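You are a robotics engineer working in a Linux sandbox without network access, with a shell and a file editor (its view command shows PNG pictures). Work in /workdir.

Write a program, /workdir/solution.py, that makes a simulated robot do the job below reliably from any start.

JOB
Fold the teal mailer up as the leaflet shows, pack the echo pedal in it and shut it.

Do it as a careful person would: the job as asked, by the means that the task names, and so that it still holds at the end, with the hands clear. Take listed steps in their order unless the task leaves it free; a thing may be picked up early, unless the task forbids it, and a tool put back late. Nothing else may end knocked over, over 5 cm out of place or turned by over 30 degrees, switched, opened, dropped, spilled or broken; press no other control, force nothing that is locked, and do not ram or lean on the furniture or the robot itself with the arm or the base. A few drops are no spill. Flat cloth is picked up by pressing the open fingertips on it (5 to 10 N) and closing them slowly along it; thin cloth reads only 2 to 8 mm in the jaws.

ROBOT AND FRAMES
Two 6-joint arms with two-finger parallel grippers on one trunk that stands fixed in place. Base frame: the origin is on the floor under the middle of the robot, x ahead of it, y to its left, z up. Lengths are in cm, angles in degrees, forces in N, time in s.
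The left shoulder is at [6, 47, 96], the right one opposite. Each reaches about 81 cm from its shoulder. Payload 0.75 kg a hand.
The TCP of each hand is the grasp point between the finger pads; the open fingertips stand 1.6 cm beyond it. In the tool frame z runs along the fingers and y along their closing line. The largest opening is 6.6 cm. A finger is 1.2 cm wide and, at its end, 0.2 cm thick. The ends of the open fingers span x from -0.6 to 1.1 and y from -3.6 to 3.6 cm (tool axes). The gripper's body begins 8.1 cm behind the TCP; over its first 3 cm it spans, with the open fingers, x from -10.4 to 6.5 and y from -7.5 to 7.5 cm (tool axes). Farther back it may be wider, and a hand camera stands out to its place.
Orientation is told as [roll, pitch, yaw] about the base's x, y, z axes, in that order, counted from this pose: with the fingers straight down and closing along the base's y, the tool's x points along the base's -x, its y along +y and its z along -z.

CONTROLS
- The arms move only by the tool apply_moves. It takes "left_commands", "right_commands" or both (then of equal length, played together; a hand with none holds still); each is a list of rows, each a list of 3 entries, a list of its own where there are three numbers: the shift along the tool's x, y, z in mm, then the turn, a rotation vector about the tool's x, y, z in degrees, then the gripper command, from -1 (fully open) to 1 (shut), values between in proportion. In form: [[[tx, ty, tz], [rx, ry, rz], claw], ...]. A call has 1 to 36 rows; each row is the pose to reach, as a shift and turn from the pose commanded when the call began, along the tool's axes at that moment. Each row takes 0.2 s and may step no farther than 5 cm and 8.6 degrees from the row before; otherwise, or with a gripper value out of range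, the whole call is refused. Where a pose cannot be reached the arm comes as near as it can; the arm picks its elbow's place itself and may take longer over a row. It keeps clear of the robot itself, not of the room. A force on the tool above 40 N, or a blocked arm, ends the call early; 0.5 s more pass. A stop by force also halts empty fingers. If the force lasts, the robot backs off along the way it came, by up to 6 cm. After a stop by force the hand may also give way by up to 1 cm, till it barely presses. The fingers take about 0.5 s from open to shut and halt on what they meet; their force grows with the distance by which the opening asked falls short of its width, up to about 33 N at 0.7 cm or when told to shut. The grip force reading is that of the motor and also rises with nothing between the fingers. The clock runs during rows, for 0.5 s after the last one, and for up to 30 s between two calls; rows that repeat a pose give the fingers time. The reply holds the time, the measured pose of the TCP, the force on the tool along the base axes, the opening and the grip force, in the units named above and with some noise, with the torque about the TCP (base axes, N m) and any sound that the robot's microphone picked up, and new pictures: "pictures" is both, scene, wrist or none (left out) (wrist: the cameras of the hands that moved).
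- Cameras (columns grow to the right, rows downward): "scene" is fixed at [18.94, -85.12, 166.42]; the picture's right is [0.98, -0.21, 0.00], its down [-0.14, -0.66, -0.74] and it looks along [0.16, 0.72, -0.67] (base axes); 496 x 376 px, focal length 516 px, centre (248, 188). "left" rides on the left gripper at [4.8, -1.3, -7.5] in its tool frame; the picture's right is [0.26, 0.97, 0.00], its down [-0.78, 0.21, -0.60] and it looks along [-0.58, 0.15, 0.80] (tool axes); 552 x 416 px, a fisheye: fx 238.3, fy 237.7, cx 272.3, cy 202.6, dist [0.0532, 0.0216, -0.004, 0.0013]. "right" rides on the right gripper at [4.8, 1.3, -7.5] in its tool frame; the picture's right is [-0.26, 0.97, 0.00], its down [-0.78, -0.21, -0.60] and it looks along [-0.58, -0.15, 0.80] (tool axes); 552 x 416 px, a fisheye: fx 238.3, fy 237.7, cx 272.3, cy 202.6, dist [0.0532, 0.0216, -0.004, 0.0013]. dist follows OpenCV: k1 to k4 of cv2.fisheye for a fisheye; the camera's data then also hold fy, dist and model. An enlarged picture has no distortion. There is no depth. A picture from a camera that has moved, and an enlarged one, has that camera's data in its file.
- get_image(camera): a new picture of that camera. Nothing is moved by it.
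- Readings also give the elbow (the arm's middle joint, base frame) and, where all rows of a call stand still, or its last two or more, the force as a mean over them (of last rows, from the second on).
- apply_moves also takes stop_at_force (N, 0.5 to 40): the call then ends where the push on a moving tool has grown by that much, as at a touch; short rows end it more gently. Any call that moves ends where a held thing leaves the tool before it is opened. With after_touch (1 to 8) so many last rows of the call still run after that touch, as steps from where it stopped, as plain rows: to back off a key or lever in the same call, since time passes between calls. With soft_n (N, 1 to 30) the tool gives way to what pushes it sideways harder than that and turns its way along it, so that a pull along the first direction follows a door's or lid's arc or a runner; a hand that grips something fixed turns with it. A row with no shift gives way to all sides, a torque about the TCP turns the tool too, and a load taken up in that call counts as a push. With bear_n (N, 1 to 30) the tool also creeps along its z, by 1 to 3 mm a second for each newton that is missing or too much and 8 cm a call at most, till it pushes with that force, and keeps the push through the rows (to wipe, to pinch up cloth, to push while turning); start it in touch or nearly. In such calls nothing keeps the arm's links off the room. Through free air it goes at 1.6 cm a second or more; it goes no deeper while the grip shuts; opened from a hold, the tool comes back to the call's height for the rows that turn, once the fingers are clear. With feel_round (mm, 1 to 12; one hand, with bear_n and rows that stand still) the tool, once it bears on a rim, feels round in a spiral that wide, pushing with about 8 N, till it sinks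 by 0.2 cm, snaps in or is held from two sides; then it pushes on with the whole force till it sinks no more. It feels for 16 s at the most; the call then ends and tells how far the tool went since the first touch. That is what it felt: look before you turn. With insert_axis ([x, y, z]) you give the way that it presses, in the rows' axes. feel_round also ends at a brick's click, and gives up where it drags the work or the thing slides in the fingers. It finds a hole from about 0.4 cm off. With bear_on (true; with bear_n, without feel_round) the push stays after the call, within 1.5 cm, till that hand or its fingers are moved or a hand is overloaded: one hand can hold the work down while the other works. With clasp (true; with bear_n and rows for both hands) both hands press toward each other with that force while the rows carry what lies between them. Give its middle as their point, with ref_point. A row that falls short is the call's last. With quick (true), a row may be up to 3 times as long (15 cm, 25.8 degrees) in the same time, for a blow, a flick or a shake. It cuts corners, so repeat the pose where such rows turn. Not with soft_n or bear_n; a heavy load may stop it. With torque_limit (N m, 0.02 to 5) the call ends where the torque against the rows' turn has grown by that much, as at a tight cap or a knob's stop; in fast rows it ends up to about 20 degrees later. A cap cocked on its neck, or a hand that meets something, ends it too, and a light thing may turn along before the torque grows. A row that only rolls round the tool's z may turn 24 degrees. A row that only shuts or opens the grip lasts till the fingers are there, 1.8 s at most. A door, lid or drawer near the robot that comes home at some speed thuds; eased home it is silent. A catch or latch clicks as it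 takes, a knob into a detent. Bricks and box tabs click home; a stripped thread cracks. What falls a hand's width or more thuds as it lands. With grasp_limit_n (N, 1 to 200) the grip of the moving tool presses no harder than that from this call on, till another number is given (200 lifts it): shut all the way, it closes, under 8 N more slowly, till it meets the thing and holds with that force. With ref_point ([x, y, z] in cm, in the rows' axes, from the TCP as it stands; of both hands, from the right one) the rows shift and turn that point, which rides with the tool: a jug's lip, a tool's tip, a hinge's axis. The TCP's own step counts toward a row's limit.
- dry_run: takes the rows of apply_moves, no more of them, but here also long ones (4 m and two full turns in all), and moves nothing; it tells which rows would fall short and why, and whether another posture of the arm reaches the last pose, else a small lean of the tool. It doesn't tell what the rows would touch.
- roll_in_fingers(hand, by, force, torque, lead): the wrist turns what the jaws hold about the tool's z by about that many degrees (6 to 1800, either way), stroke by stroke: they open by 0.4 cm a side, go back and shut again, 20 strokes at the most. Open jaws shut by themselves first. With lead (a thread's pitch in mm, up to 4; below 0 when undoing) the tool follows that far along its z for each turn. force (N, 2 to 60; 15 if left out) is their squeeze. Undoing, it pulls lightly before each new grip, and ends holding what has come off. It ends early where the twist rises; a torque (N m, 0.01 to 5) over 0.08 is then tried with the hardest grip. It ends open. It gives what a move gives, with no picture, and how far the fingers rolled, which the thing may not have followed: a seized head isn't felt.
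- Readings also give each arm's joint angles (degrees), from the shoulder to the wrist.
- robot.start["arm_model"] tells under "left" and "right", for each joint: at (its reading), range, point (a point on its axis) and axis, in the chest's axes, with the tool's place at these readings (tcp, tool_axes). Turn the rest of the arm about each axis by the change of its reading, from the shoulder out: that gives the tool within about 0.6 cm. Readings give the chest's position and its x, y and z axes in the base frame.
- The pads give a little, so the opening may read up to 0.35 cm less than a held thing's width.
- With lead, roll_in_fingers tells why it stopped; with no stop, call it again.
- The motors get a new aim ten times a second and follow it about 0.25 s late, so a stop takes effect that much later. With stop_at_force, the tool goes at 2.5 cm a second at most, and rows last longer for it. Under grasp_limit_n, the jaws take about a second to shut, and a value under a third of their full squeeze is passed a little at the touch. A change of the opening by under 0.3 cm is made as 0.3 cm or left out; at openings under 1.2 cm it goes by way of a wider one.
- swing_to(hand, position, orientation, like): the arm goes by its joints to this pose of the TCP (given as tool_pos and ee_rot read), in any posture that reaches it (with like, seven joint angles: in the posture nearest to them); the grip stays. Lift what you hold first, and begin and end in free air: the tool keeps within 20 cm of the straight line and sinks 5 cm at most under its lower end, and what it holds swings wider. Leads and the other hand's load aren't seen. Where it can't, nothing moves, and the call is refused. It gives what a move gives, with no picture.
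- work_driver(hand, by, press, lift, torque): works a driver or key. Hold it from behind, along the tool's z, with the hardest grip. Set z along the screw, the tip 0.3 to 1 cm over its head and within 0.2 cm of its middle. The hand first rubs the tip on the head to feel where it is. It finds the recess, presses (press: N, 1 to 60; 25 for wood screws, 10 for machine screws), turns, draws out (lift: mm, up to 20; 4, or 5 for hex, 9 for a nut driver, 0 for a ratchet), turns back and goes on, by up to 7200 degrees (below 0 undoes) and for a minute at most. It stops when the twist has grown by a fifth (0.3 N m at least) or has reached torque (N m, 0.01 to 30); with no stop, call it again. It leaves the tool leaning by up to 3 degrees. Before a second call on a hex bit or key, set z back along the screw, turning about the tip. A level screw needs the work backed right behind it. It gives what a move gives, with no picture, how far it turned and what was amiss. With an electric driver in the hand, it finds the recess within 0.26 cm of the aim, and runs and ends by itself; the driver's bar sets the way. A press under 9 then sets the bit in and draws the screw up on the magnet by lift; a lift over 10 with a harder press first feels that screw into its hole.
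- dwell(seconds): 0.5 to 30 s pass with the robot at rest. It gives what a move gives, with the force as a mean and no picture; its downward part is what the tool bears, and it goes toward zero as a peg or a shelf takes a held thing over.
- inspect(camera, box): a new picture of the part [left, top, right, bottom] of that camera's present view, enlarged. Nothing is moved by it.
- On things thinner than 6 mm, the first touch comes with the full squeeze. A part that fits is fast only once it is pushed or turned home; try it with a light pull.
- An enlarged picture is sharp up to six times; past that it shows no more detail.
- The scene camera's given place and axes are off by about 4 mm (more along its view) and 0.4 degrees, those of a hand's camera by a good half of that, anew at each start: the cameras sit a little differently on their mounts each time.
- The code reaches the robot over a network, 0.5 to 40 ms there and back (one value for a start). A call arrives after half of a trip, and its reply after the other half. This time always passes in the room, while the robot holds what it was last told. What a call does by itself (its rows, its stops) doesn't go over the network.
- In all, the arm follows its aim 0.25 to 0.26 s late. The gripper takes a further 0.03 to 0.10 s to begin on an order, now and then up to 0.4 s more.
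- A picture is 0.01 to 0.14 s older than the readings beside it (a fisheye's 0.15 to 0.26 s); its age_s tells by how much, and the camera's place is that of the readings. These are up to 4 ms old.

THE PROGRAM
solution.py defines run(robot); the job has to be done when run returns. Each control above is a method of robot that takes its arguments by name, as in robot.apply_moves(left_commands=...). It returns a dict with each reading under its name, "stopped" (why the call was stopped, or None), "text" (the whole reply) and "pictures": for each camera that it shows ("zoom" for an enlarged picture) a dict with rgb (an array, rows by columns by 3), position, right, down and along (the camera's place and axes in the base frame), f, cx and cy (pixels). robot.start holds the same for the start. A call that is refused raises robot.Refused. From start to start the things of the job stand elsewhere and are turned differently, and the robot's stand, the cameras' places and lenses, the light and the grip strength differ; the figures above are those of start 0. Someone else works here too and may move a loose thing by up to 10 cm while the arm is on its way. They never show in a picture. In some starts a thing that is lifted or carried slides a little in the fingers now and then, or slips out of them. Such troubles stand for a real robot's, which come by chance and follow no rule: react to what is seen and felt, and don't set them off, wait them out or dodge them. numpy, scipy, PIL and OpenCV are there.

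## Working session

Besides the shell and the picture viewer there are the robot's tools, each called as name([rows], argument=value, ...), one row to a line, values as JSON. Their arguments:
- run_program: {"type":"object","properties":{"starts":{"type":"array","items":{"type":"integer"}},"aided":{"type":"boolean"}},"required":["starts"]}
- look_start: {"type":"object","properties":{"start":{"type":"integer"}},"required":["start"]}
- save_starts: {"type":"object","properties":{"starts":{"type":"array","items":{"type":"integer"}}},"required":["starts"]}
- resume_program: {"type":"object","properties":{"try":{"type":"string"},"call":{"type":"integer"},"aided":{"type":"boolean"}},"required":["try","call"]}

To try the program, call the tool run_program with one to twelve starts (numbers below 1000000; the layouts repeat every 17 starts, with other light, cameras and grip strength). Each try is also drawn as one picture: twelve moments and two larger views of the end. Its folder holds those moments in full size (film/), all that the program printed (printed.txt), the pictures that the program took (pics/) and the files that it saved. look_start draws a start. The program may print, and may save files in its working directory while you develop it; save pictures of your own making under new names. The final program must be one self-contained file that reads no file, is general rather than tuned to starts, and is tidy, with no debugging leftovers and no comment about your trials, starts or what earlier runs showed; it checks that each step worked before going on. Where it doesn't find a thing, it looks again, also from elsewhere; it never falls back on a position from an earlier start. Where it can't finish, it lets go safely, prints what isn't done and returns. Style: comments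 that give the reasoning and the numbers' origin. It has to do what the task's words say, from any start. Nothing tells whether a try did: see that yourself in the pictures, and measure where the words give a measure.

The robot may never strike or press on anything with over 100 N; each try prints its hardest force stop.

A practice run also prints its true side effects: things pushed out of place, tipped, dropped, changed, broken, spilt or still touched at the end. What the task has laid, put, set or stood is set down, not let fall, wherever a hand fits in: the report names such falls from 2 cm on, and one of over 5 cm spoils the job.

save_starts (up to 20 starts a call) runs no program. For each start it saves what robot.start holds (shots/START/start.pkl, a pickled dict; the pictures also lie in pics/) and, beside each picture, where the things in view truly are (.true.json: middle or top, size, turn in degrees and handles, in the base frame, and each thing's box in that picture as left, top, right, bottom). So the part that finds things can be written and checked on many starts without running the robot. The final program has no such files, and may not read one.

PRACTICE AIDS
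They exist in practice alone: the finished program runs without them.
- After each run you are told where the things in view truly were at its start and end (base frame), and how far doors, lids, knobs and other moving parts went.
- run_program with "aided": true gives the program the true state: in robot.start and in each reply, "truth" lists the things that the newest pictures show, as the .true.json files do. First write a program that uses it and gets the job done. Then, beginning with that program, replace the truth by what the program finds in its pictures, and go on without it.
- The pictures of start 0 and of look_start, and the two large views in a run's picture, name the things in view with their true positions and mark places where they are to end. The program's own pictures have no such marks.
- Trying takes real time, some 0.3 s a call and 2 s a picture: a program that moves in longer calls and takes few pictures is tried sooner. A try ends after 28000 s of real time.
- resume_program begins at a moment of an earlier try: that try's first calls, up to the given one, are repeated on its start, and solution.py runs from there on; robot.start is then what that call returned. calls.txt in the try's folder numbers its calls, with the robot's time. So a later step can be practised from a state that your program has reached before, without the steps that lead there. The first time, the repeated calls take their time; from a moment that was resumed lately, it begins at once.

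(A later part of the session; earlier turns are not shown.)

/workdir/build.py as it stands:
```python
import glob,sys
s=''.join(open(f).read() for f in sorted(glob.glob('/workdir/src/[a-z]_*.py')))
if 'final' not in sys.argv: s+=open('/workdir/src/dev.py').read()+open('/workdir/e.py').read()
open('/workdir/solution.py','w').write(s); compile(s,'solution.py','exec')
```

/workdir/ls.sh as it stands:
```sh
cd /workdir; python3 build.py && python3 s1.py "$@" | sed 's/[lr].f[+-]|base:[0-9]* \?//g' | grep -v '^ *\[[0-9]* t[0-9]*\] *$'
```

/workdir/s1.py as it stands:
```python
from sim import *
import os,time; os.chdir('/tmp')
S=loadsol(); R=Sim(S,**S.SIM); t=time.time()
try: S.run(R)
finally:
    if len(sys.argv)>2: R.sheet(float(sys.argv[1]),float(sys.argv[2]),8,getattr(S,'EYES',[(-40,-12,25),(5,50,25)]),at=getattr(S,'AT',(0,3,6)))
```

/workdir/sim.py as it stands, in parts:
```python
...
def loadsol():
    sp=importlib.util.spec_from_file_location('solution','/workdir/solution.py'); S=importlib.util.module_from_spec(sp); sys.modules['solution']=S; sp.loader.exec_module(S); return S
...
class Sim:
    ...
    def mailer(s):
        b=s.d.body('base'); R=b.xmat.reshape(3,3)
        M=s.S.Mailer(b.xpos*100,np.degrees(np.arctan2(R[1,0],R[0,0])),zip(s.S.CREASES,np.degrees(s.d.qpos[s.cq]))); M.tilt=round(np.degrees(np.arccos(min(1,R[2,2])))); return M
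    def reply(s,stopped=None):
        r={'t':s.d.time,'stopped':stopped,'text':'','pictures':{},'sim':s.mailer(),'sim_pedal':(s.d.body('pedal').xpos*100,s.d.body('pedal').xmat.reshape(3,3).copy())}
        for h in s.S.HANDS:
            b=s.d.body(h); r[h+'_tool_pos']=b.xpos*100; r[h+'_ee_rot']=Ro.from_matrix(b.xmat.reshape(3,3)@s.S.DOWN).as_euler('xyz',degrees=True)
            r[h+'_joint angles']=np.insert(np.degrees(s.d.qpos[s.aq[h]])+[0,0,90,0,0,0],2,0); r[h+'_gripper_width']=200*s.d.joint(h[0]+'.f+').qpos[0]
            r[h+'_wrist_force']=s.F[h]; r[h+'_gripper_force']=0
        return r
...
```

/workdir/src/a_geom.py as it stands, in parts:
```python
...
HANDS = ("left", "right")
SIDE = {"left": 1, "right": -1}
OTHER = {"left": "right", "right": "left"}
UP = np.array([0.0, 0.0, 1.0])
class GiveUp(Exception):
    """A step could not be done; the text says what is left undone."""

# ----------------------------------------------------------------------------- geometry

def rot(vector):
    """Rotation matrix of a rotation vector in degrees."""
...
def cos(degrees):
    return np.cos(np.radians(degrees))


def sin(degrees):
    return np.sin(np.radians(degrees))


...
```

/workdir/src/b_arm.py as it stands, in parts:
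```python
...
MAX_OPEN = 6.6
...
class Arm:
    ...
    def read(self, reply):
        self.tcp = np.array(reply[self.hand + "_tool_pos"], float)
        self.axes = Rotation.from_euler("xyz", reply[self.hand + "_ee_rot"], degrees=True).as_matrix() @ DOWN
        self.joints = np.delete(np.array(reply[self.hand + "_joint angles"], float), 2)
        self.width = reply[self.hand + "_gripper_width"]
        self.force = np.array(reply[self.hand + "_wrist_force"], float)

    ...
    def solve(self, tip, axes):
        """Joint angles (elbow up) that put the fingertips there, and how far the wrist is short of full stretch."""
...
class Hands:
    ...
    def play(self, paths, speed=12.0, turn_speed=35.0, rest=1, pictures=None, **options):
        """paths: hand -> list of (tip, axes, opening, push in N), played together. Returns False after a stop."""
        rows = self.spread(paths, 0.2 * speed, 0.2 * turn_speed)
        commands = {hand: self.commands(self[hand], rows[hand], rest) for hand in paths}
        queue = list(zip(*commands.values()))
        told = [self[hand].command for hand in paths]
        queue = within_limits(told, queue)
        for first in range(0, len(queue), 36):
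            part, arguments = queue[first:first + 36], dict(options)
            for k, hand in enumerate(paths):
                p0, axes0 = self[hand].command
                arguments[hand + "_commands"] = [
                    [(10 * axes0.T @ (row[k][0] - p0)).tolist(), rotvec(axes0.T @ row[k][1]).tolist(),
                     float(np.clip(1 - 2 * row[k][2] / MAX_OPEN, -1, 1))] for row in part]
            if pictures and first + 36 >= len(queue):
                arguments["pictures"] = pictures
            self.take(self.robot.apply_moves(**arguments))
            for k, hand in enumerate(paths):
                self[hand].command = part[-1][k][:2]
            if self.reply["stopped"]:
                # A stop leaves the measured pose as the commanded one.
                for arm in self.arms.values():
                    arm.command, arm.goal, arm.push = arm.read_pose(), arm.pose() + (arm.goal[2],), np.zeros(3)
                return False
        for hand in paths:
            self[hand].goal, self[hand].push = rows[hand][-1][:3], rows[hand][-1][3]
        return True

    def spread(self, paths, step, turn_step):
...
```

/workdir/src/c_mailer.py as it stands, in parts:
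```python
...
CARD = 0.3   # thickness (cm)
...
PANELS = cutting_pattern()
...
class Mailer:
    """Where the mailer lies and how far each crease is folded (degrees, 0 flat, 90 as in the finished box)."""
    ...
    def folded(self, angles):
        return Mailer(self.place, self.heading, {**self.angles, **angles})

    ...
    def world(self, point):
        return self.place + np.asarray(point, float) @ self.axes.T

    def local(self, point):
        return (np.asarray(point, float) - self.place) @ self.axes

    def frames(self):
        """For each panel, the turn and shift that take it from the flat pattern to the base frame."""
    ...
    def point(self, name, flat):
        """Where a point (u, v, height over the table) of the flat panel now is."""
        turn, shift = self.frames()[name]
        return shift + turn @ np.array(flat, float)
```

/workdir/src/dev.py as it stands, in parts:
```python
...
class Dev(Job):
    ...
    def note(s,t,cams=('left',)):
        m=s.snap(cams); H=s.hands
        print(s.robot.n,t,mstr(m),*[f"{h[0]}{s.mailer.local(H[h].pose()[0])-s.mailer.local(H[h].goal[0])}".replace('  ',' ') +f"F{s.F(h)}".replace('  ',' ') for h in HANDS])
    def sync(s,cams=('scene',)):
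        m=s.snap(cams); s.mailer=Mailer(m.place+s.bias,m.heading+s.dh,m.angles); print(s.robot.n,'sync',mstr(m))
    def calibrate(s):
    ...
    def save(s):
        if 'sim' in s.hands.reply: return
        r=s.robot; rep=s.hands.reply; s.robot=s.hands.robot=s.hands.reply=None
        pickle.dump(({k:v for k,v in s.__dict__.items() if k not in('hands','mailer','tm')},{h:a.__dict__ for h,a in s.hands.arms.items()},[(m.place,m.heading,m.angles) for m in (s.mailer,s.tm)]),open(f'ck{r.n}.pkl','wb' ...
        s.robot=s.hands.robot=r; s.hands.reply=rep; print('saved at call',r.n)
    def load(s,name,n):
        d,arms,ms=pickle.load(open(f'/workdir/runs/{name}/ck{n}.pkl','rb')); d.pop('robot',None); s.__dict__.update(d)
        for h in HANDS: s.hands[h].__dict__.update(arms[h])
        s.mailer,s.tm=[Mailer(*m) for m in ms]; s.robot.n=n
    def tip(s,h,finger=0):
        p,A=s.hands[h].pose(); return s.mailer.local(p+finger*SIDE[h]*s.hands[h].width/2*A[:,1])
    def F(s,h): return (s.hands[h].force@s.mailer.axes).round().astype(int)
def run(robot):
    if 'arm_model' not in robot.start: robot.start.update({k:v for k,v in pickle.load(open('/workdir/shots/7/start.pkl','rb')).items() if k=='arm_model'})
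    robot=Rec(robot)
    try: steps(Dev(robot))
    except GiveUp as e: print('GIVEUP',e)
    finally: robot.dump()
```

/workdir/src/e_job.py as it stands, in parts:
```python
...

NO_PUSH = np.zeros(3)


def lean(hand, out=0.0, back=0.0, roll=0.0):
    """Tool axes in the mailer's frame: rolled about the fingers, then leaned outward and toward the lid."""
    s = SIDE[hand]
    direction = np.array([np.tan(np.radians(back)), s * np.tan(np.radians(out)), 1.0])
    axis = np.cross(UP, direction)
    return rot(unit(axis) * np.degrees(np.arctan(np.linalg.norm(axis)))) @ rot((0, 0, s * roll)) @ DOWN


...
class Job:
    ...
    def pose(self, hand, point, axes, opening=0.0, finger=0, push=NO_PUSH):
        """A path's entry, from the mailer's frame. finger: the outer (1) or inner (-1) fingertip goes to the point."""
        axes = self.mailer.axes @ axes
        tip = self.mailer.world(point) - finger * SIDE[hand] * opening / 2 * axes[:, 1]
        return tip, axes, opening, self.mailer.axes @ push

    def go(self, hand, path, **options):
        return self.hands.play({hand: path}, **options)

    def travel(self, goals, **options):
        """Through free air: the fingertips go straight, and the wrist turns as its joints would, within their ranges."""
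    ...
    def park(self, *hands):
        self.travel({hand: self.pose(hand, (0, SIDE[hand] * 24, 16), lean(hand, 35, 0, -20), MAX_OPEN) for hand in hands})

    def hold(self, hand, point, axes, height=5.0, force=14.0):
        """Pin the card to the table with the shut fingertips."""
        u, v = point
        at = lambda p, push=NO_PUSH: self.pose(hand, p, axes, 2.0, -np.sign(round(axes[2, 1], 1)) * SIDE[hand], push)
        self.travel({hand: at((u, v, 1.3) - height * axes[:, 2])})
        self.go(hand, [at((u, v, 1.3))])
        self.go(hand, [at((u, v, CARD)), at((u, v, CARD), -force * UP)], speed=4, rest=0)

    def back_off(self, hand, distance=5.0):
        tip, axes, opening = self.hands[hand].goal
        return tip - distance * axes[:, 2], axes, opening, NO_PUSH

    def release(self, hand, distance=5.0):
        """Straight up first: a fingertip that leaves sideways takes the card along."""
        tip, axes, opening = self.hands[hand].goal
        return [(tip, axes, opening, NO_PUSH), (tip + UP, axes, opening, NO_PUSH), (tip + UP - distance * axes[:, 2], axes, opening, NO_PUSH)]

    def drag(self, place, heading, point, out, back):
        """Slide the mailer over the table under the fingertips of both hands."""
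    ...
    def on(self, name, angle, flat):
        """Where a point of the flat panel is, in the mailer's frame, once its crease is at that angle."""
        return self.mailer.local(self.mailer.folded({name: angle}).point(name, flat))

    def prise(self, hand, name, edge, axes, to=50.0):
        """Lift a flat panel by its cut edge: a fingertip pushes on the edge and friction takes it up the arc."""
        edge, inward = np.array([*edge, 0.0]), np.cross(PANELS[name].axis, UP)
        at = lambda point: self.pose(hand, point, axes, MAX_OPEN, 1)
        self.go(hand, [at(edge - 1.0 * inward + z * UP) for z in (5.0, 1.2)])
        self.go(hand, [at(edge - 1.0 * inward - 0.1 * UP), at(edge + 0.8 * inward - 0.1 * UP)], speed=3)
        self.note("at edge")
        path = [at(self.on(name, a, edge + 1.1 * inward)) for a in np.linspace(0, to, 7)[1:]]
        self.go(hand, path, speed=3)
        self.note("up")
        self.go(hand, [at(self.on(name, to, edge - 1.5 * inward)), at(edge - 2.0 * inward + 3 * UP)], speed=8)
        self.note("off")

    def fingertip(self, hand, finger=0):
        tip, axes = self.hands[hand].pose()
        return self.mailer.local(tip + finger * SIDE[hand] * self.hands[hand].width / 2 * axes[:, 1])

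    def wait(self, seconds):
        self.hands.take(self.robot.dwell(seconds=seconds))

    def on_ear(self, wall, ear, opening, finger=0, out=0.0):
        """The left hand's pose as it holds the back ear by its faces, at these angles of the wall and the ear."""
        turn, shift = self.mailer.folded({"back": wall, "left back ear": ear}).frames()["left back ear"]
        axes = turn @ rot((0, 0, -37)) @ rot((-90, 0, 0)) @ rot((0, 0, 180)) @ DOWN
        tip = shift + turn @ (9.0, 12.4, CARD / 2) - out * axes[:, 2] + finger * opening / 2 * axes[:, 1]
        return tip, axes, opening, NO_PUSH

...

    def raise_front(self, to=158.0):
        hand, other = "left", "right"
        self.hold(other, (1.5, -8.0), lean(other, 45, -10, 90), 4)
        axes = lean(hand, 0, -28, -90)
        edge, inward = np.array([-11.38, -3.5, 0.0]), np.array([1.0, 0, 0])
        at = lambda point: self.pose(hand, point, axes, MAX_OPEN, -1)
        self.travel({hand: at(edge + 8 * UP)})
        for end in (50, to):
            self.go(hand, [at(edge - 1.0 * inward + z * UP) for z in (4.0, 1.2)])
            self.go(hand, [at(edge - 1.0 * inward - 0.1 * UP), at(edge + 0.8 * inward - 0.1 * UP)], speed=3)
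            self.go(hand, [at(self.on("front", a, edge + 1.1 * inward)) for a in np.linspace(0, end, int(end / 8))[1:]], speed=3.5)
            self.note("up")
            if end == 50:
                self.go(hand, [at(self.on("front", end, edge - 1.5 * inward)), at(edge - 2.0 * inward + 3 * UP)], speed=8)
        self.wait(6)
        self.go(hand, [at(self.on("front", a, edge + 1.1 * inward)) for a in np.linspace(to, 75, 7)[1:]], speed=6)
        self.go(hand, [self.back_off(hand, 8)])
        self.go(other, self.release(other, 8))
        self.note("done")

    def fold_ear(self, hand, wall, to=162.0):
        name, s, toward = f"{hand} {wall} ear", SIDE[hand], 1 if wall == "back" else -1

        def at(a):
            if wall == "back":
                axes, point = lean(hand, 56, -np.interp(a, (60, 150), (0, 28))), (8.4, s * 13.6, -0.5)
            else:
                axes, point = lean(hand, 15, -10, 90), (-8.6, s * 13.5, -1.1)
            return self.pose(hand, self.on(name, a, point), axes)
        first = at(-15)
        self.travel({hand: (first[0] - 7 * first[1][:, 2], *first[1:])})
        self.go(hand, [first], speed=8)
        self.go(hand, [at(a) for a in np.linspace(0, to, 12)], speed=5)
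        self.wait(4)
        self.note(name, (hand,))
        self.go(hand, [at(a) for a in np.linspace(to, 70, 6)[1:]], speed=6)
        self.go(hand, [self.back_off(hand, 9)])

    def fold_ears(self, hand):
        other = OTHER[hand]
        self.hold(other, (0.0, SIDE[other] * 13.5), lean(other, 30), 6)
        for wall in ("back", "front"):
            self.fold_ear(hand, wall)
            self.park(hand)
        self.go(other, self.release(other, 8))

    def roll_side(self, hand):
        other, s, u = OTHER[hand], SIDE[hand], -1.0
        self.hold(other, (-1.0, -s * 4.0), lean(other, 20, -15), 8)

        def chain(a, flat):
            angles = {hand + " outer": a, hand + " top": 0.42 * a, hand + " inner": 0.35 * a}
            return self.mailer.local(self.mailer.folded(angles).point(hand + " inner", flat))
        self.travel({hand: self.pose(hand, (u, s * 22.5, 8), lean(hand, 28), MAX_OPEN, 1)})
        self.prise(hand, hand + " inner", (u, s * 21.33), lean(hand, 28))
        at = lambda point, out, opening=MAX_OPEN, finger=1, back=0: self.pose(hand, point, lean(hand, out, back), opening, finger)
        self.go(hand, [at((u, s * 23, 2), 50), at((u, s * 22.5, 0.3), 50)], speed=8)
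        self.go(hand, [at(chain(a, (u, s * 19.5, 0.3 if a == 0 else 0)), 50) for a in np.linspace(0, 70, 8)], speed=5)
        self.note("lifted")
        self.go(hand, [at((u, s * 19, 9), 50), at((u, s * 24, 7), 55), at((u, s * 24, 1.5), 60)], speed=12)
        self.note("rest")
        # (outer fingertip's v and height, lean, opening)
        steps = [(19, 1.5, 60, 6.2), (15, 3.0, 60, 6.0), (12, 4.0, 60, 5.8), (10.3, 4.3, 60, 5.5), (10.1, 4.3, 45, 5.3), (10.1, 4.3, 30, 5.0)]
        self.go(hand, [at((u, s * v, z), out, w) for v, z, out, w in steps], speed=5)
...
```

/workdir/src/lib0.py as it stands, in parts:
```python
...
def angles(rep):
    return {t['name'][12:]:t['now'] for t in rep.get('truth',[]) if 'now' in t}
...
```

View /workdir/m1.png

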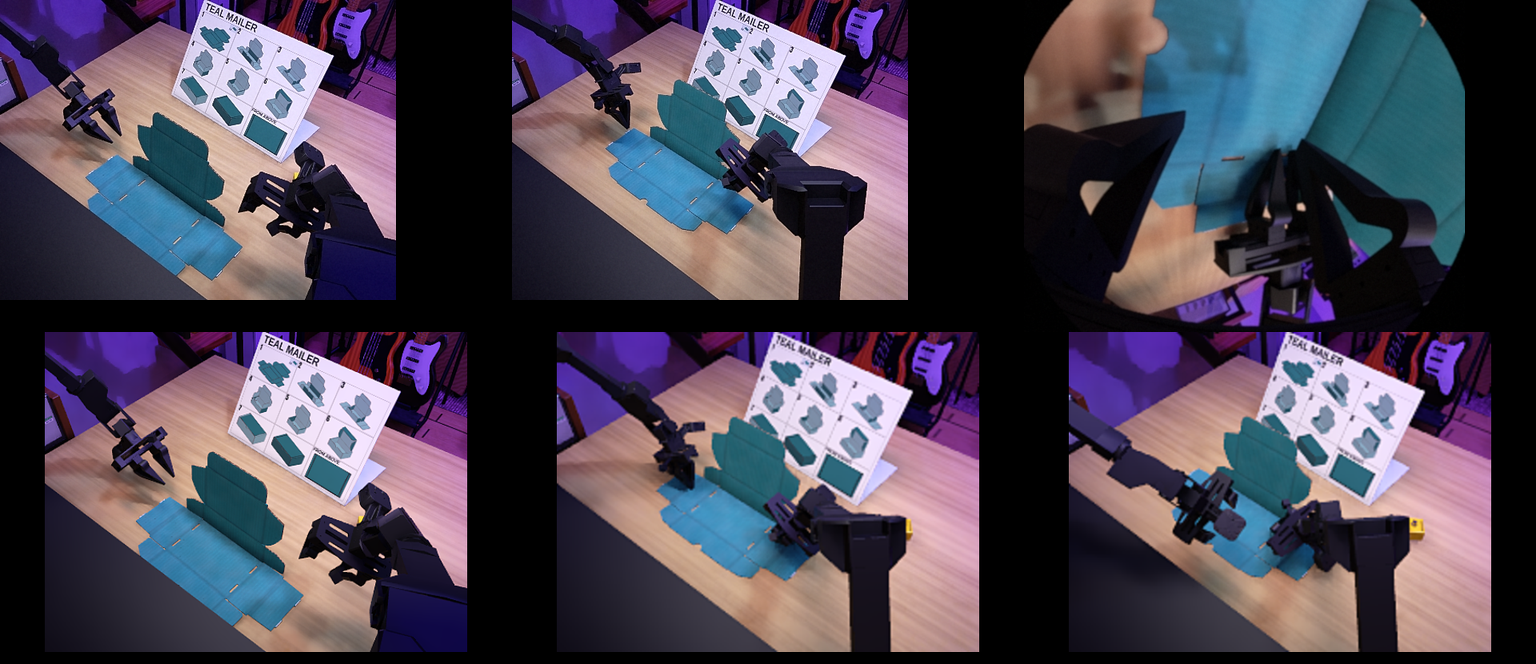

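```bash
cd /workdir
python3 - <<'E'
s=open('src/b_arm.py').read()
s=s.replace('''                return False
        for hand in paths:
            self[hand].goal, self[hand].push = rows[hand][-1][:3], rows[hand][-1][3]
        return True
''','''                raise Stopped(self.reply["stopped"])
        for hand in paths:
            self[hand].goal, self[hand].push = rows[hand][-1][:3], rows[hand][-1][3]
''').replace(" Returns False after a stop.","")
open('src/b_arm.py','w').write(s)
s=open('src/a_geom.py').read()
s=s.replace('''

# ----------------------------------------------------------------------------- geometry''','''

class Stopped(Exception):
    """The robot ended a call early."""


# ----------------------------------------------------------------------------- geometry''')
open('src/a_geom.py','w').write(s)
s=open('src/dev.py').read()
s=s.replace("except GiveUp as e: print('GIVEUP',e)","except (GiveUp,Stopped) as e: print('GIVEUP',str(e)[:60])")
s=s.replace("    def F(s,h):","    def feel(s,t,h,f): print('  ',s.robot.n,t,s.tip(h,f),s.F(h))\n    def F(s,h):")
open('src/dev.py','w').write(s)
s=open('src/e_job.py').read()
a=s.index('    def prise('); b=s.index('    def fingertip(')
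s=s[:a]+'''    def prise(self, hand, name, edge, axes, bite=1.1, to=50.0):
        """Lift a flat panel by its cut edge: a fingertip pushes on the edge and friction takes it up the arc."""
        edge, inward = np.array([*edge, 0.0]), np.cross(PANELS[name].axis, UP)
        finger = -np.sign(axes[2, 1]) * SIDE[hand]
        at = lambda point: self.pose(hand, point, axes, MAX_OPEN, finger)
        self.travel({hand: at(edge - 1.2 * inward + 5 * UP)})
        self.go(hand, [at(edge - 1.2 * inward + 1.2 * UP)])
        self.go(hand, [at(edge - 1.2 * inward - 0.5 * UP)], speed=3)
        self.feel("table", hand, finger)
        low = (self.fingertip(hand, finger)[2] - 0.2) * UP
        self.go(hand, [at(edge - 1.0 * inward + low), at(edge + 0.8 * inward + low)], speed=3)
        self.feel("edge", hand, finger)
        for part in ((0, 6), (12, 20), (30, 40, to)):
            self.go(hand, [at(self.on(name, a, edge + bite * inward) + low) for a in part], speed=3)
            self.feel("arc", hand, finger)
        self.note("up", (hand,))
        self.go(hand, [at(self.on(name, to, edge - 1.5 * inward)), at(edge - 2.0 * inward + 3 * UP)], speed=8)
        self.note("off", (hand,))

'''+s[b:]
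a=s.index('    def raise_front('); b=s.index('    def fold_ear(')
s=s[:a]+'''    def raise_front(self, to=158.0):
        hand, other = "left", "right"
        self.hold(other, (1.5, -8.0), lean(other, 45, -10, 90), 4)
        axes = lean(hand, 0, -28, -90)
        for k in range(3):
            self.prise(hand, "front", (-11.38, -7.5), axes, 1.1 + 0.3 * k)
            self.sync((hand, "scene"))
            if self.mailer.angles["front"] > 6:
                break
        else:
            raise GiveUp("front")
        edge, inward = np.array([-11.38, -2.5, 0.0]), np.array([1.0, 0, 0])
        at = lambda point: self.pose(hand, point, axes, MAX_OPEN, -1)
        self.go(hand, [at(edge - 1.5 * inward + z * UP) for z in (3.0, 0.3)])
        self.go(hand, [at(edge + 0.8 * inward + 0.2 * UP)], speed=3)
        self.go(hand, [at(self.on("front", a, edge + 1.2 * inward)) for a in np.linspace(0, to, int(to / 8))[1:]], speed=3.5)
        self.wait(6)
        self.note("flat")
        self.go(hand, [at(self.on("front", a, edge + 1.2 * inward)) for a in np.linspace(to, 75, 7)[1:]], speed=6)
        self.go(hand, [self.back_off(hand, 8)])
        self.go(other, self.release(other, 8))
        self.note("done")

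'''+s[b:]
s=s.replace('''        self.travel({hand: self.pose(hand, (u, s * 22.5, 8), lean(hand, 28), MAX_OPEN, 1)})
        self.prise(hand, hand + " inner", (u, s * 21.33), lean(hand, 28))
''','''        for k in range(3):
            self.mailer = self.mailer.folded({hand + " " + part: 0 for part in ("outer", "top", "inner")})
            self.prise(hand, hand + " inner", (u, s * 21.33), lean(hand, 28), 1.1 - 0.3 * k)
            self.sync((hand, "scene"))
            if self.mailer.local(self.mailer.point(hand + " inner", (u, s * 21.33, 0)))[2] > 0.7:
                break
        else:
            raise GiveUp("side")
''')
s=s.replace("        first = at(-15)\n","        if self.mailer.angles[wall] < 65:\n            raise GiveUp(wall)\n        first = at(-15)\n")
open('src/e_job.py','w').write(s)
E
cat > e.py <<'E'
SIM=dict(place=(40.3,7.1),heading=-1.5,angles={'back':83,'left back ear':4})
def steps(J):
    if 'sim' in J.hands.reply: J.calibrate()
    else: J.load('023_start10',55)
    J.park(*HANDS)
    J.raise_front(); J.park(*HANDS); J.sync(('left','scene')); J.save()
    for h in HANDS:
        J.fold_ears(h); J.park(*HANDS); J.sync(); J.save()
    for h in HANDS[:1]:
        J.roll_side(h); J.park(*HANDS); J.sync(); J.save()
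E
sh ls.sh | cut -c1-200 | head -22
```

```text
   [5 t11]  r.rail~right_wing=0.8
   [6 t13] r.rail~right_wing=0.8
   [8 t17] l.rail~platform=0.7
   [9 t19] l.f-|table:10 l.rail~platform=0.1
   9 table [-12.51  -7.46   0.1 ] [-1  3  3]
   [10 t20] l.f-|table:8 l.f-|front:3 l.rail~platform=0.1
   10 edge [-11.29  -7.69   0.1 ] [-3  0  0]
   [11 t22] l.f-|front:5 l.f-|table:4
   11 arc [-11.25  -7.69   0.17] [-4  0  0]
   [12 t23] l.f-|front:6
   12 arc [-11.05  -7.78   1.3 ] [-4  0  1]
   [13 t25] l.f-|front:9
   13 arc [-8.99 -7.54  3.67] [0 0 0]
13 up [40.53 7.11 h-0.9] front16 back81 lid-1 l.be4 l[-0.16 -0.04 0.36]F[0 0 0] r[ 0.15 -0.  0.33]F[ 0 0 21]
   [14 t27] l.rail~platform=0.8
14 off [40.54 7.11 h-0.9] front16 back81 lid-1 l.be4 l[ 0.03 0.02 -0.06]F[0 0 0] r[ 0.15 -0.  0.33]F[ 0 0 21]
14 sync [40.54 7.11 h-0.9] front16 back81 lid-1 l.be4
   [15 t29] l.rail~platform=0.3
   [16 t31] l.rail~platform=0.3
   [17 t35] l.f-|front:11 right_front_ear|right_outer:1 left_front_ear|left_outer:2 base|left_front_ear:57 base|right_front_ear:57
   [18 t36] base|left_front_ear:49 base|right_front_ear:49 l.f-|front:10
18 flat [41.04 7.12 h-2.9] front145 back79 lid-3 l.fe-30 l.be4 r.fe-31 l[-0.18 -0.29 0.74]F[-3 2 9] r[ 0.25 -0.03 0.32]F[ 2 0 20]
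```

resume_program(try="023_start10", call=55, aided=true)

```text
start 10: the program ran to its end; ended at 150 s after 40 calls; force stops 0; side effects: pedal box is still touched; picture: runs/024_start10/film.png
truly, at the start (base frame, cm): teal mailer middle [31.6, -4.0, 74.1], turned -71.0 degrees; echo pedal middle [60.5, -25.0, 76.1], turned 32.0 degrees; teal mailer inside top [32.0, -3.9, 74.3], turned -71.0 degrees; teal mailer left back ear middle [35.7, 10.2, 74.1], turned to 0.0 degrees (shut 90.0, open 0.0); teal mailer left outer wall middle [27.5, 7.9, 74.1], turned to -0.0 degrees (shut 90.0, open 0.0); teal mailer left wall top middle [26.5, 10.8, 74.1], turned to 0.0 degrees (shut 90.0, open 0.0); teal mailer left inner wall middle [25.5, 13.7, 74.1], turned to 0.0 degrees (shut 90.0, open 0.0); teal mailer left lid wing middle [44.4, 11.8, 74.1], turned to 0.0 degrees (shut 90.0, open 0.0); teal mailer back wall middle [39.8, -1.2, 74.1], turned to -0.0 degrees (shut 90.0, open 0.0); teal mailer lid middle [47.8, 1.6, 74.1], turned to -0.0 degrees (shut 90.0, open 0.0); teal mailer left front ear middle [19.6, 4.7, 74.1], turned to -0.0 degrees (shut 90.0, open 0.0); teal mailer right inner wall middle [37.7, -21.7, 74.1], turned to 0.0 degrees (shut 90.0, open 0.0); teal mailer right wall top middle [36.7, -18.8, 74.1], turned to 0.0 degrees (shut 90.0, open 0.0); teal mailer front wall middle [23.4, -6.8, 74.1], turned to 0.0 degrees (shut 90.0, open 0.0); teal mailer right outer wall middle [35.7, -15.9, 74.1], turned to -0.0 degrees (shut 90.0, open 0.0); teal mailer right front ear middle [27.5, -18.2, 74.1], turned to -0.0 degrees (shut 90.0, open 0.0)
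truly, at the end (base frame, cm): teal mailer middle [41.0, 7.0, 74.1], turned -92.0 degrees; echo pedal middle [60.5, -25.0, 76.1], turned 32.0 degrees; teal mailer inside top [41.4, 7.0, 74.3], turned -92.0 degrees; teal mailer right outer wall middle [40.6, -5.6, 74.2], turned to 0.1 degrees (shut 90.0, open 0.0); teal mailer right back ear middle [47.2, -5.3, 76.7], turned to -4.3 degrees (shut 90.0, open 0.0); teal mailer right wall top middle [40.4, -8.6, 74.2], turned to 0.3 degrees (shut 90.0, open 0.0); teal mailer right front ear middle [32.1, -4.7, 74.2], turned to 0.6 degrees (shut 90.0, open 0.0); teal mailer right inner wall middle [40.3, -11.7, 74.2], turned to 0.1 degrees (shut 90.0, open 0.0); teal mailer front wall middle [32.4, 7.3, 74.2], turned to 0.0 degrees (shut 90.0, open 0.0); teal mailer back wall middle [47.5, 6.8, 76.8], turned to 77.3 degrees (shut 90.0, open 0.0); teal mailer right lid wing middle [49.0, -4.0, 85.3], turned to 0.1 degrees (shut 90.0, open 0.0); teal mailer lid middle [49.4, 6.7, 85.1], turned to -0.0 degrees (shut 90.0, open 0.0); teal mailer left front ear middle [32.9, 19.4, 74.2], turned to 1.1 degrees (shut 90.0, open 0.0); teal mailer tuck flap middle [51.2, 6.7, 93.0], turned to -0.0 degrees (shut 90.0, open 0.0); teal mailer left back ear middle [47.8, 18.9, 76.7], turned to 3.4 degrees (shut 90.0, open 0.0); teal mailer left outer wall middle [41.5, 19.6, 74.2], turned to 0.0 degrees (shut 90.0, open 0.0)
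truly, parts that move: teal mailer left back ear turns from 90 (shut) to 0 (open) degrees: 0 at the start, 0 to 3.7 on the way, 3.4 at the end; teal mailer left outer wall turns from 90 (shut) to 0 (open) degrees: -0 at the start, -0 to 0.8 on the way, 0 at the end; teal mailer left wall top turns from 90 (shut) to 0 (open) degrees: 0 at the start, 0 to 0.3 on the way, 0.3 at the end; teal mailer left inner wall turns from 90 (shut) to 0 (open) degrees: 0 at the start, 0 to 0.2 on the way, 0.2 at the end; teal mailer left lid wing turns from 90 (shut) to 0 (open) degrees: 0 at the start, 0 to 0.1 on the way, 0.1 at the end; teal mailer back wall turns from 90 (shut) to 0 (open) degrees: -0 at the start, -0 to 83 on the way, 77.3 at the end; teal mailer lid turns from 90 (shut) to 0 (open) degrees: -0 at the start, -0.2 to -0 on the way, -0 at the end; teal mailer left front ear turns from 90 (shut) to 0 (open) degrees: -0 at the start, -0 to 1.3 on the way, 1.1 at the end
   62 table [-12.67  -7.59   0.18] [-4  7  4]
   63 edge [-11.31  -7.71   0.17] [-5  1  2]
   64 arc [-11.29  -7.74   0.27] [-7  1  0]
   65 arc [-11.26  -7.73   0.78] [-5 -1 -4]
   66 arc [-8.91 -7.44  3.24] [ 2 -5 -2]
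67 up [40.49 7.24 h-1.4] back77 l.fe1 l.be3 r.fe1 r.be-4 l[-0.07 0.06 -0.17]F[ 2 -5 -2] r[0.15 0.01 0.38]F[ 1 1 14]
69 off [40.49 7.24 h-1.5] back77 l.fe1 l.be3 r.fe1 r.be-4 l[ 0.01 -0.02 0.04]F[ 0 -1 0] r[0.16 0.01 0.38]F[ 1 0 14]
71 sync [40.49 7.24 h-1.5] back77 l.fe1 l.be3 r.fe1 r.be-4
   74 table [-12.55  -7.46   0.19] [-3  5  8]
   75 edge [-11.44  -7.79   0.2 ] [-5  0  2]
   76 arc [-11.39  -7.84   0.2 ] [-7  0  0]
   77 arc [-11.32  -7.77   0.74] [-8  2 -3]
   78 arc [-8.75 -7.42  2.98] [ 3 -6 -1]
79 up [40.70 7.15 h-1.7] back77 l.fe1 l.be3 r.be-4 l[-0.11 0.09 -0.2 ]F[ 3 -6 -1] r[ 0.3 -0.08 0.38]F[ 1 1 13]
81 off [40.70 7.15 h-1.7] back77 l.fe1 l.be3 r.be-4 l[ 0.02 0.04 -0.1 ]F[ 1 -1 -1] r[ 0.3 -0.08 0.38]F[ 1 0 13]
83 sync [40.70 7.15 h-1.7] back77 l.fe1 l.be3 r.be-4
   86 table [-12.53  -7.63   0.18] [-2  2  8]
   87 edge [-11.43  -7.75   0.17] [-6  2  5]
   88 arc [-11.27  -7.99   0.18] [-9 -1  2]
   89 arc [-11.22  -7.87   0.47] [-7 -3 -4]
   90 arc [-8.44 -7.49  2.88] [ 3 -4  0]
91 up [41.01 7.03 h-2.1] back77 l.fe1 l.be3 r.be-4 l[ 0.01 0.01 -0.06]F[ 3 -4 0] r[ 0.5 -0.2  0.39]F[ 1 -1 14]
93 off [41.01 7.03 h-2.1] back77 l.fe1 l.be3 r.be-4 l[-0.13 0.08 -0.07]F[ 0 3 -1] r[ 0.5 -0.21 0.39]F[ 0 -2 13]
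95 sync [41.01 7.03 h-2.1] back77 l.fe1 l.be3 r.be-4
GIVEUP front
```

```bash
cd /workdir
python3 - <<'E'
s=open('src/e_job.py').read()
a=s.index('    def on_ear('); b=s.index('    def fold_ear(')
s=s[:a]+'''    def on_ear(self, hand, wall, angles, opening=0.0, out=0.0, slant=37.0):
        """The hand's pose as it holds an ear by its faces, with the wall and the ear at these angles."""
        name, s, t = f"{hand} {wall} ear", SIDE[hand], TOWARD_LID[wall]
        turn, shift = self.mailer.folded({wall: angles[0], name: angles[1]}).frames()[name]
        z, x = np.array([-t * sin(slant), -s * cos(slant), 0]), np.array([t * cos(slant), -s * sin(slant), 0])
        axes = turn @ np.column_stack([x, np.cross(z, x), z])
        return shift + turn @ (t * 9.0, s * 12.4, CARD / 2) - out * axes[:, 2], axes, opening, NO_PUSH

    def raise_wall(self, hand, wall, to=150.0):
        other, s, t = OTHER[hand], SIDE[hand], TOWARD_LID[wall]
        ear = f"{hand} {wall} ear"
        self.hold(other, (t * 3.0 - 1, -s * 4.5), lean(other, 40, -10) if wall == "back" else lean(other, 25, -5), 6)
        for k in range(3):
            self.prise(hand, ear, (t * 8.3, s * 15.0), lean(hand, 28))
            self.sync((hand,))
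            if self.mailer.angles[ear] > 9:
                break
        else:
            raise GiveUp(wall)
        axes = self.on_ear(hand, wall, (0, 45))[1]
        up = axes[:, 1] * np.sign(axes[2, 1])
        low = lambda v, z, w=MAX_OPEN: (self.mailer.world((t * (9.0 + 0.3 * (v - 12)), s * v, z)) + w / 2 * up, axes, w, NO_PUSH)
        self.go(hand, [self.back_off(hand, 4)])
        self.travel({hand: low(16.5, 5)})
        self.go(hand, [low(16, 0.7)], speed=8)
        self.go(hand, [low(14, 0.7), low(12.2, 1.2), low(11.6, 2.1, 4.0)] + [self.on_ear(hand, wall, (0, 45), w) for w in (1, 0, 0)], speed=5)
        self.note("clamped", (hand,))
        self.go(other, self.release(other, 8))
        self.park(other)
        at = lambda a: self.on_ear(hand, wall, (a, np.interp(a, (0, 30, 90, 150), (45, 32, 0, -24))))
        self.go(hand, [at(a) for a in np.linspace(10, to, 11)], speed=6)
        self.wait(6)
        self.note("flat", (hand,))
        self.go(hand, [at(a) for a in (135, 120, 105, 90)], speed=6)
        self.go(hand, [self.on_ear(hand, wall, (90, 0), 3.0), self.on_ear(hand, wall, (90, 0), 3.0, out=8)])

'''+s[b:]
s=s.replace("NO_PUSH = np.zeros(3)\n","NO_PUSH = np.zeros(3)\nTOWARD_LID = {\"back\": 1, \"front\": -1}\n")
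s=s.replace('''        for part in ((0, 6), (12, 20), (30, 40, to)):
            self.go(hand, [at(self.on(name, a, edge + bite * inward) + low) for a in part], speed=3)
            self.feel("arc", hand, finger)
''','''        self.go(hand, [at(self.on(name, a, edge + bite * inward) + low) for a in np.linspace(0, to, 7)[1:]], speed=4)
''')
s=s.replace('''        self.note("off", (hand,))\n''','')
open('src/e_job.py','w').write(s)
E
cat > q1.py <<'E'
from sim import *
S=loadsol(); R=Sim(S); J=S.Job(R); np.set_printoptions(precision=0,suppress=True,linewidth=200)
for hand in S.HANDS:
  for x,y,h in ((41,8,0),(41,0,0),(41,8,-15),(41,8,15),(45,8,0),(36,0,0)):
    J.mailer=S.Mailer((x,y,74),h); out=[]
    for a in (0,30,60,90,120,150):
        q,sl=J.hands[hand].solve(*J.on_ear(hand,'front',(a,np.interp(a,(0,30,90,150),(45,32,0,-24))))[:2]); out.append(f'{q[3:]}{sl:.0f}')
    print(hand,x,y,h,*out)
E
python3 build.py; python3 q1.py
```

```text
left 41 8 0 [-174.   57. -121.]39 [137.  39. -70.]36 [106.  45. -18.]32 [93. 50. 24.]29 [76. 55. 69.]25 [ 62.  65. 112.]20
left 41 0 0 [-160.   46. -125.]33 [149.  31. -67.]31 [115.  39. -13.]29 [101.  44.  30.]26 [83. 50. 76.]22 [ 67.  62. 119.]17
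left 41 8 -15 [ 148.   53. -119.]37 [ 99.  42. -54.]31 [76. 52. -5.]25 [68. 59. 35.]22 [58. 67. 77.]18 [ 48.  80. 116.]12
left 41 8 15 [-136.   53. -125.]36 [179.  39. -80.]38 [144.  44. -32.]37 [127.  47.  10.]35 [105.  47.  56.]32 [ 82.  54. 103.]27
left 45 8 0 [ 178.   52. -121.]36 [127.  36. -62.]33 [ 98.  44. -10.]29 [86. 50. 31.]26 [71. 57. 75.]22 [ 58.  69. 117.]16
left 36 0 0 [-150.   50. -125.]35 [163.  34. -75.]34 [127.  40. -22.]32 [112.  44.  20.]30 [92. 48. 67.]27 [ 73.  58. 112.]21
right 41 8 0 [-146.   37. -135.]26 [156.  22. -66.]25 [117.  31.  -5.]23 [103.  38.  38.]22 [84. 46. 85.]18 [ 69.  59. 129.]13
right 41 0 0 [-160.   46. -125.]33 [149.  31. -67.]31 [115.  39. -13.]29 [101.  44.  30.]26 [83. 50. 76.]22 [ 67.  62. 119.]17
right 41 8 -15 [-107.   42. -155.]21 [-146.   22. -101.]24 [163.  25. -29.]25 [142.  31.  19.]25 [115.  35.  71.]23 [ 91.  45. 120.]19
right 41 8 15 [ 172.   35. -118.]27 [108.  29. -39.]22 [84. 43. 11.]18 [76. 51. 51.]16 [64. 61. 93.]12 [ 55.  78. 135.]6
right 45 8 0 [-152.   33. -134.]24 [142.  20. -55.]23 [106.  32.   4.]21 [94. 40. 46.]19 [78. 49. 91.]15 [ 65.  64. 134.]10
right 36 0 0 [-150.   50. -125.]35 [163.  34. -75.]34 [127.  40. -22.]32 [112.  44.  20.]30 [92. 48. 67.]27 [ 73.  58. 112.]21
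```

```bash
cd /workdir && python3 - <<'E'
s=open('src/e_job.py').read()
s=s.replace('self.hold(other, (t * 3.0 - 1, -s * 4.5), lean(other, 40, -10) if wall == "back" else lean(other, 25, -5), 6)','self.hold(other, (t * 8.3, -s * 4.5), lean(other, 35), 6)')
open('src/e_job.py','w').write(s)
E
cat > e.py <<'E'
SIM=dict(place=(31.4,.65),heading=-3,angles={'back':83,'left back ear':4})
def steps(J):
    if 'sim' in J.hands.reply: J.calibrate(); J.park(*HANDS)
    else: J.load('021_start10',49)
    J.drag((42.5,5),-15,(0,13),30,0); J.park(*HANDS); J.sync(); J.save()
    J.raise_wall('left','front'); J.park(*HANDS); J.sync(('left','scene')); J.save()
    J.drag((42,9),0,(0,13),30,0); J.park(*HANDS); J.sync(); J.save()
    for h in HANDS:
        J.fold_ears(h); J.park(*HANDS); J.sync(); J.save()
    for h in HANDS[:1]:
        J.roll_side(h); J.park(*HANDS); J.sync(); J.save()
E
sh ls.sh | cut -c1-200 | sed -n 4,32p
```

```text
9 sync [42.17 4.85 h-14.7] back81 lid-1 l.be4
   [10 t22]  r LIMIT slack20 q[40. 20. 30.] r LIMIT slack18 q[40. 20. 40.]
   [11 t23]  r LIMIT slack15 q[40. 10. 30.] r LIMIT slack17 q[40. 20. 30.] r LIMIT slack16 q[40. 20. 30.]
   [12 t25] r.f-|front:14 r LIMIT slack15 q[40. 10. 30.] r LIMIT slack15 q[50. 10. 30.]
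   [13 t28] r.f-|front:14
   [14 t29] r.f-|front:14
   [15 t30] r.f-|front:14 l.f+|table:15
   15 table [-8.21 16.25  0.1 ] [-3  2  4]
   [16 t32] l.f+|table:12 r.f-|front:14
   16 edge [-8.1 15.1  0.1] [-3  9 10]
   [17 t34] l.f+|table:10 r.f-|front:16 l.f+|left_front_ear:15
17 up [42.17 4.69 h-14.9] back81 lid-1 l.fe38 l.be4 l[0.47 1.23 0.18]F[0 9 7] r[-0.  -0.08 0.02]F[ 0 -2 15]
   [18 t36] r.f-|front:15 l.f+|left_front_ear:12
18 sync [42.17 4.68 h-14.9] back81 lid-1 l.fe15 l.be4
   [19 t37] r.f-|front:14
   [20 t40] r.f-|front:14
   [21 t41] r.f-|front:14
   [22 t44] r.f-|front:20 l.f+|left_front_ear:29 l.f-|left_front_ear:25
22 clamped [42.18 4.66 h-15.0] back81 lid-1 l.fe46 l.be4 l[0.15 0.05 0.19]F[ 0 0 -5] r[ 0.01 -0.08 0.02]F[ 0 0 17]
   [23 t47] r.f-|front:17 l.f+|left_front_ear:29 l.f-|left_front_ear:27 r LIMIT slack15 q[40. 20. 30.] r LIMIT slack16 q[40. 20. 30.] r LIMIT slack18 q[40. 20. 40.]
   [24 t49] l.f+|left_front_ear:28 l.f-|left_front_ear:28
   [25 t57] l.f+|left_front_ear:31 l.f-|left_front_ear:32 right_front_ear|right_outer:1 base|right_front_ear:25 base|left_front_ear:14
   [26 t57] base|left_front_ear:8 base|right_front_ear:13 l.f+|left_front_ear:30 l.f-|left_front_ear:29 right_front_ear|right_outer:0
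26 flat [46.60 4.96 h3.6 TILT1] front139 back81 lid-1 l.fe-17 l.be3 r.fe-5 l[ 0.08 -0.15 0.24]F[0 0 1] r[ 0.  0.07 -0.13]F[0 0 0]
   [27 t60] base|left_front_ear:6 base|right_front_ear:8 l.f+|left_front_ear:29 l.f-|left_front_ear:29 right_front_ear|right_outer:1 left_front_ear|left_outer:1
   [28 t63] l.f+|left_front_ear:25 l.f-|left_front_ear:25
29 sync [46.41 6.34 h7.1] front85 back80 lid-2 l.fe9 l.be4
   [32 t72] r.f+|right_outer:2 r.f-|right_outer:2 l.f+|left_outer:2 l.f-|left_outer:2
   [33 t75] l.f+|left_outer:3 l.f-|left_outer:3 r.f+|right_outer:3 r.f-|right_outer:3
```

```bash
cd /workdir && sed -i 's/-s \* 4.5), lean(other, 35), 6)/-s * 4.5), lean(other, 20, 8), 6)/' src/e_job.py && sh ls.sh | cut -c1-200 | grep -E "LIMIT|~|sync"
```

```text
9 sync [42.17 4.85 h-14.7] back81 lid-1 l.be4
18 sync [42.17 4.69 h-14.9] back81 lid-1 l.fe15 l.be4
29 sync [46.30 6.20 h6.7] front85 back81 lid-1 l.fe9 l.be4
35 sync [42.31 8.91 h0.3] front84 back81 lid-1 l.fe8 l.be4
   [43 t97] l.f+|left_back_ear:0 l.f-|left_back_ear:0 r.f-|right_outer:15 l.cam~left_front_ear=0.8
   [47 t106] r.f-|right_outer:15 l LIMIT slack30 q[ 20.  20. 110.] l LIMIT slack29 q[ 20.  20. 110.]
   [48 t112] r.f-|right_outer:15 l.f-|left_front_ear:0 l.f+|left_front_ear:1 l LIMIT slack29 q[ 20.  20. 110.] l LIMIT slack28 q[ 20.  20. 110.]
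54 sync [42.33 8.88 h0.3] front82 back81 lid-2 l.fe92 l.be94
73 sync [42.36 8.91 h0.4] front82 back80 lid-2 l.fe92 l.be93 r.fe93 r.be94
   [76 t177] r.cam~front=0.8
   [77 t179] r.cam~front=0.8
   [78 t180] r.cam~front=0.8
   [79 t182] l.f+|table:17 r.cam~front=0.8
   [80 t183] l.f+|table:20 r.cam~front=0.8
   [81 t186] l.f+|table:11 l.f+|left_inner:6 r.cam~front=0.8
   [82 t187] r.cam~front=0.8
82 sync [42.42 8.76 h0.7] front83 back79 lid-3 l.O17 l.W-2 l.I-1 l.fe92 l.be93 r.fe93 r.be94
   [83 t190] r.cam~front=0.8
   [84 t195] l.f+|left_inner:1 r.cam~front=0.8
   [85 t198] l.f+|left_inner:1 r.cam~front=0.8
   [86 t203] l.f-|left_inner:1 l.f+|left_outer:1 r.cam~front=0.8
   [87 t206] l.f+|left_outer:1 l.f-|left_inner:1 r.cam~front=0.8
94 sync [42.32 8.61 h0.4] front83 back83 l.O89 l.W83 l.I95 l.fe89 l.be89 r.fe92 r.be94
```

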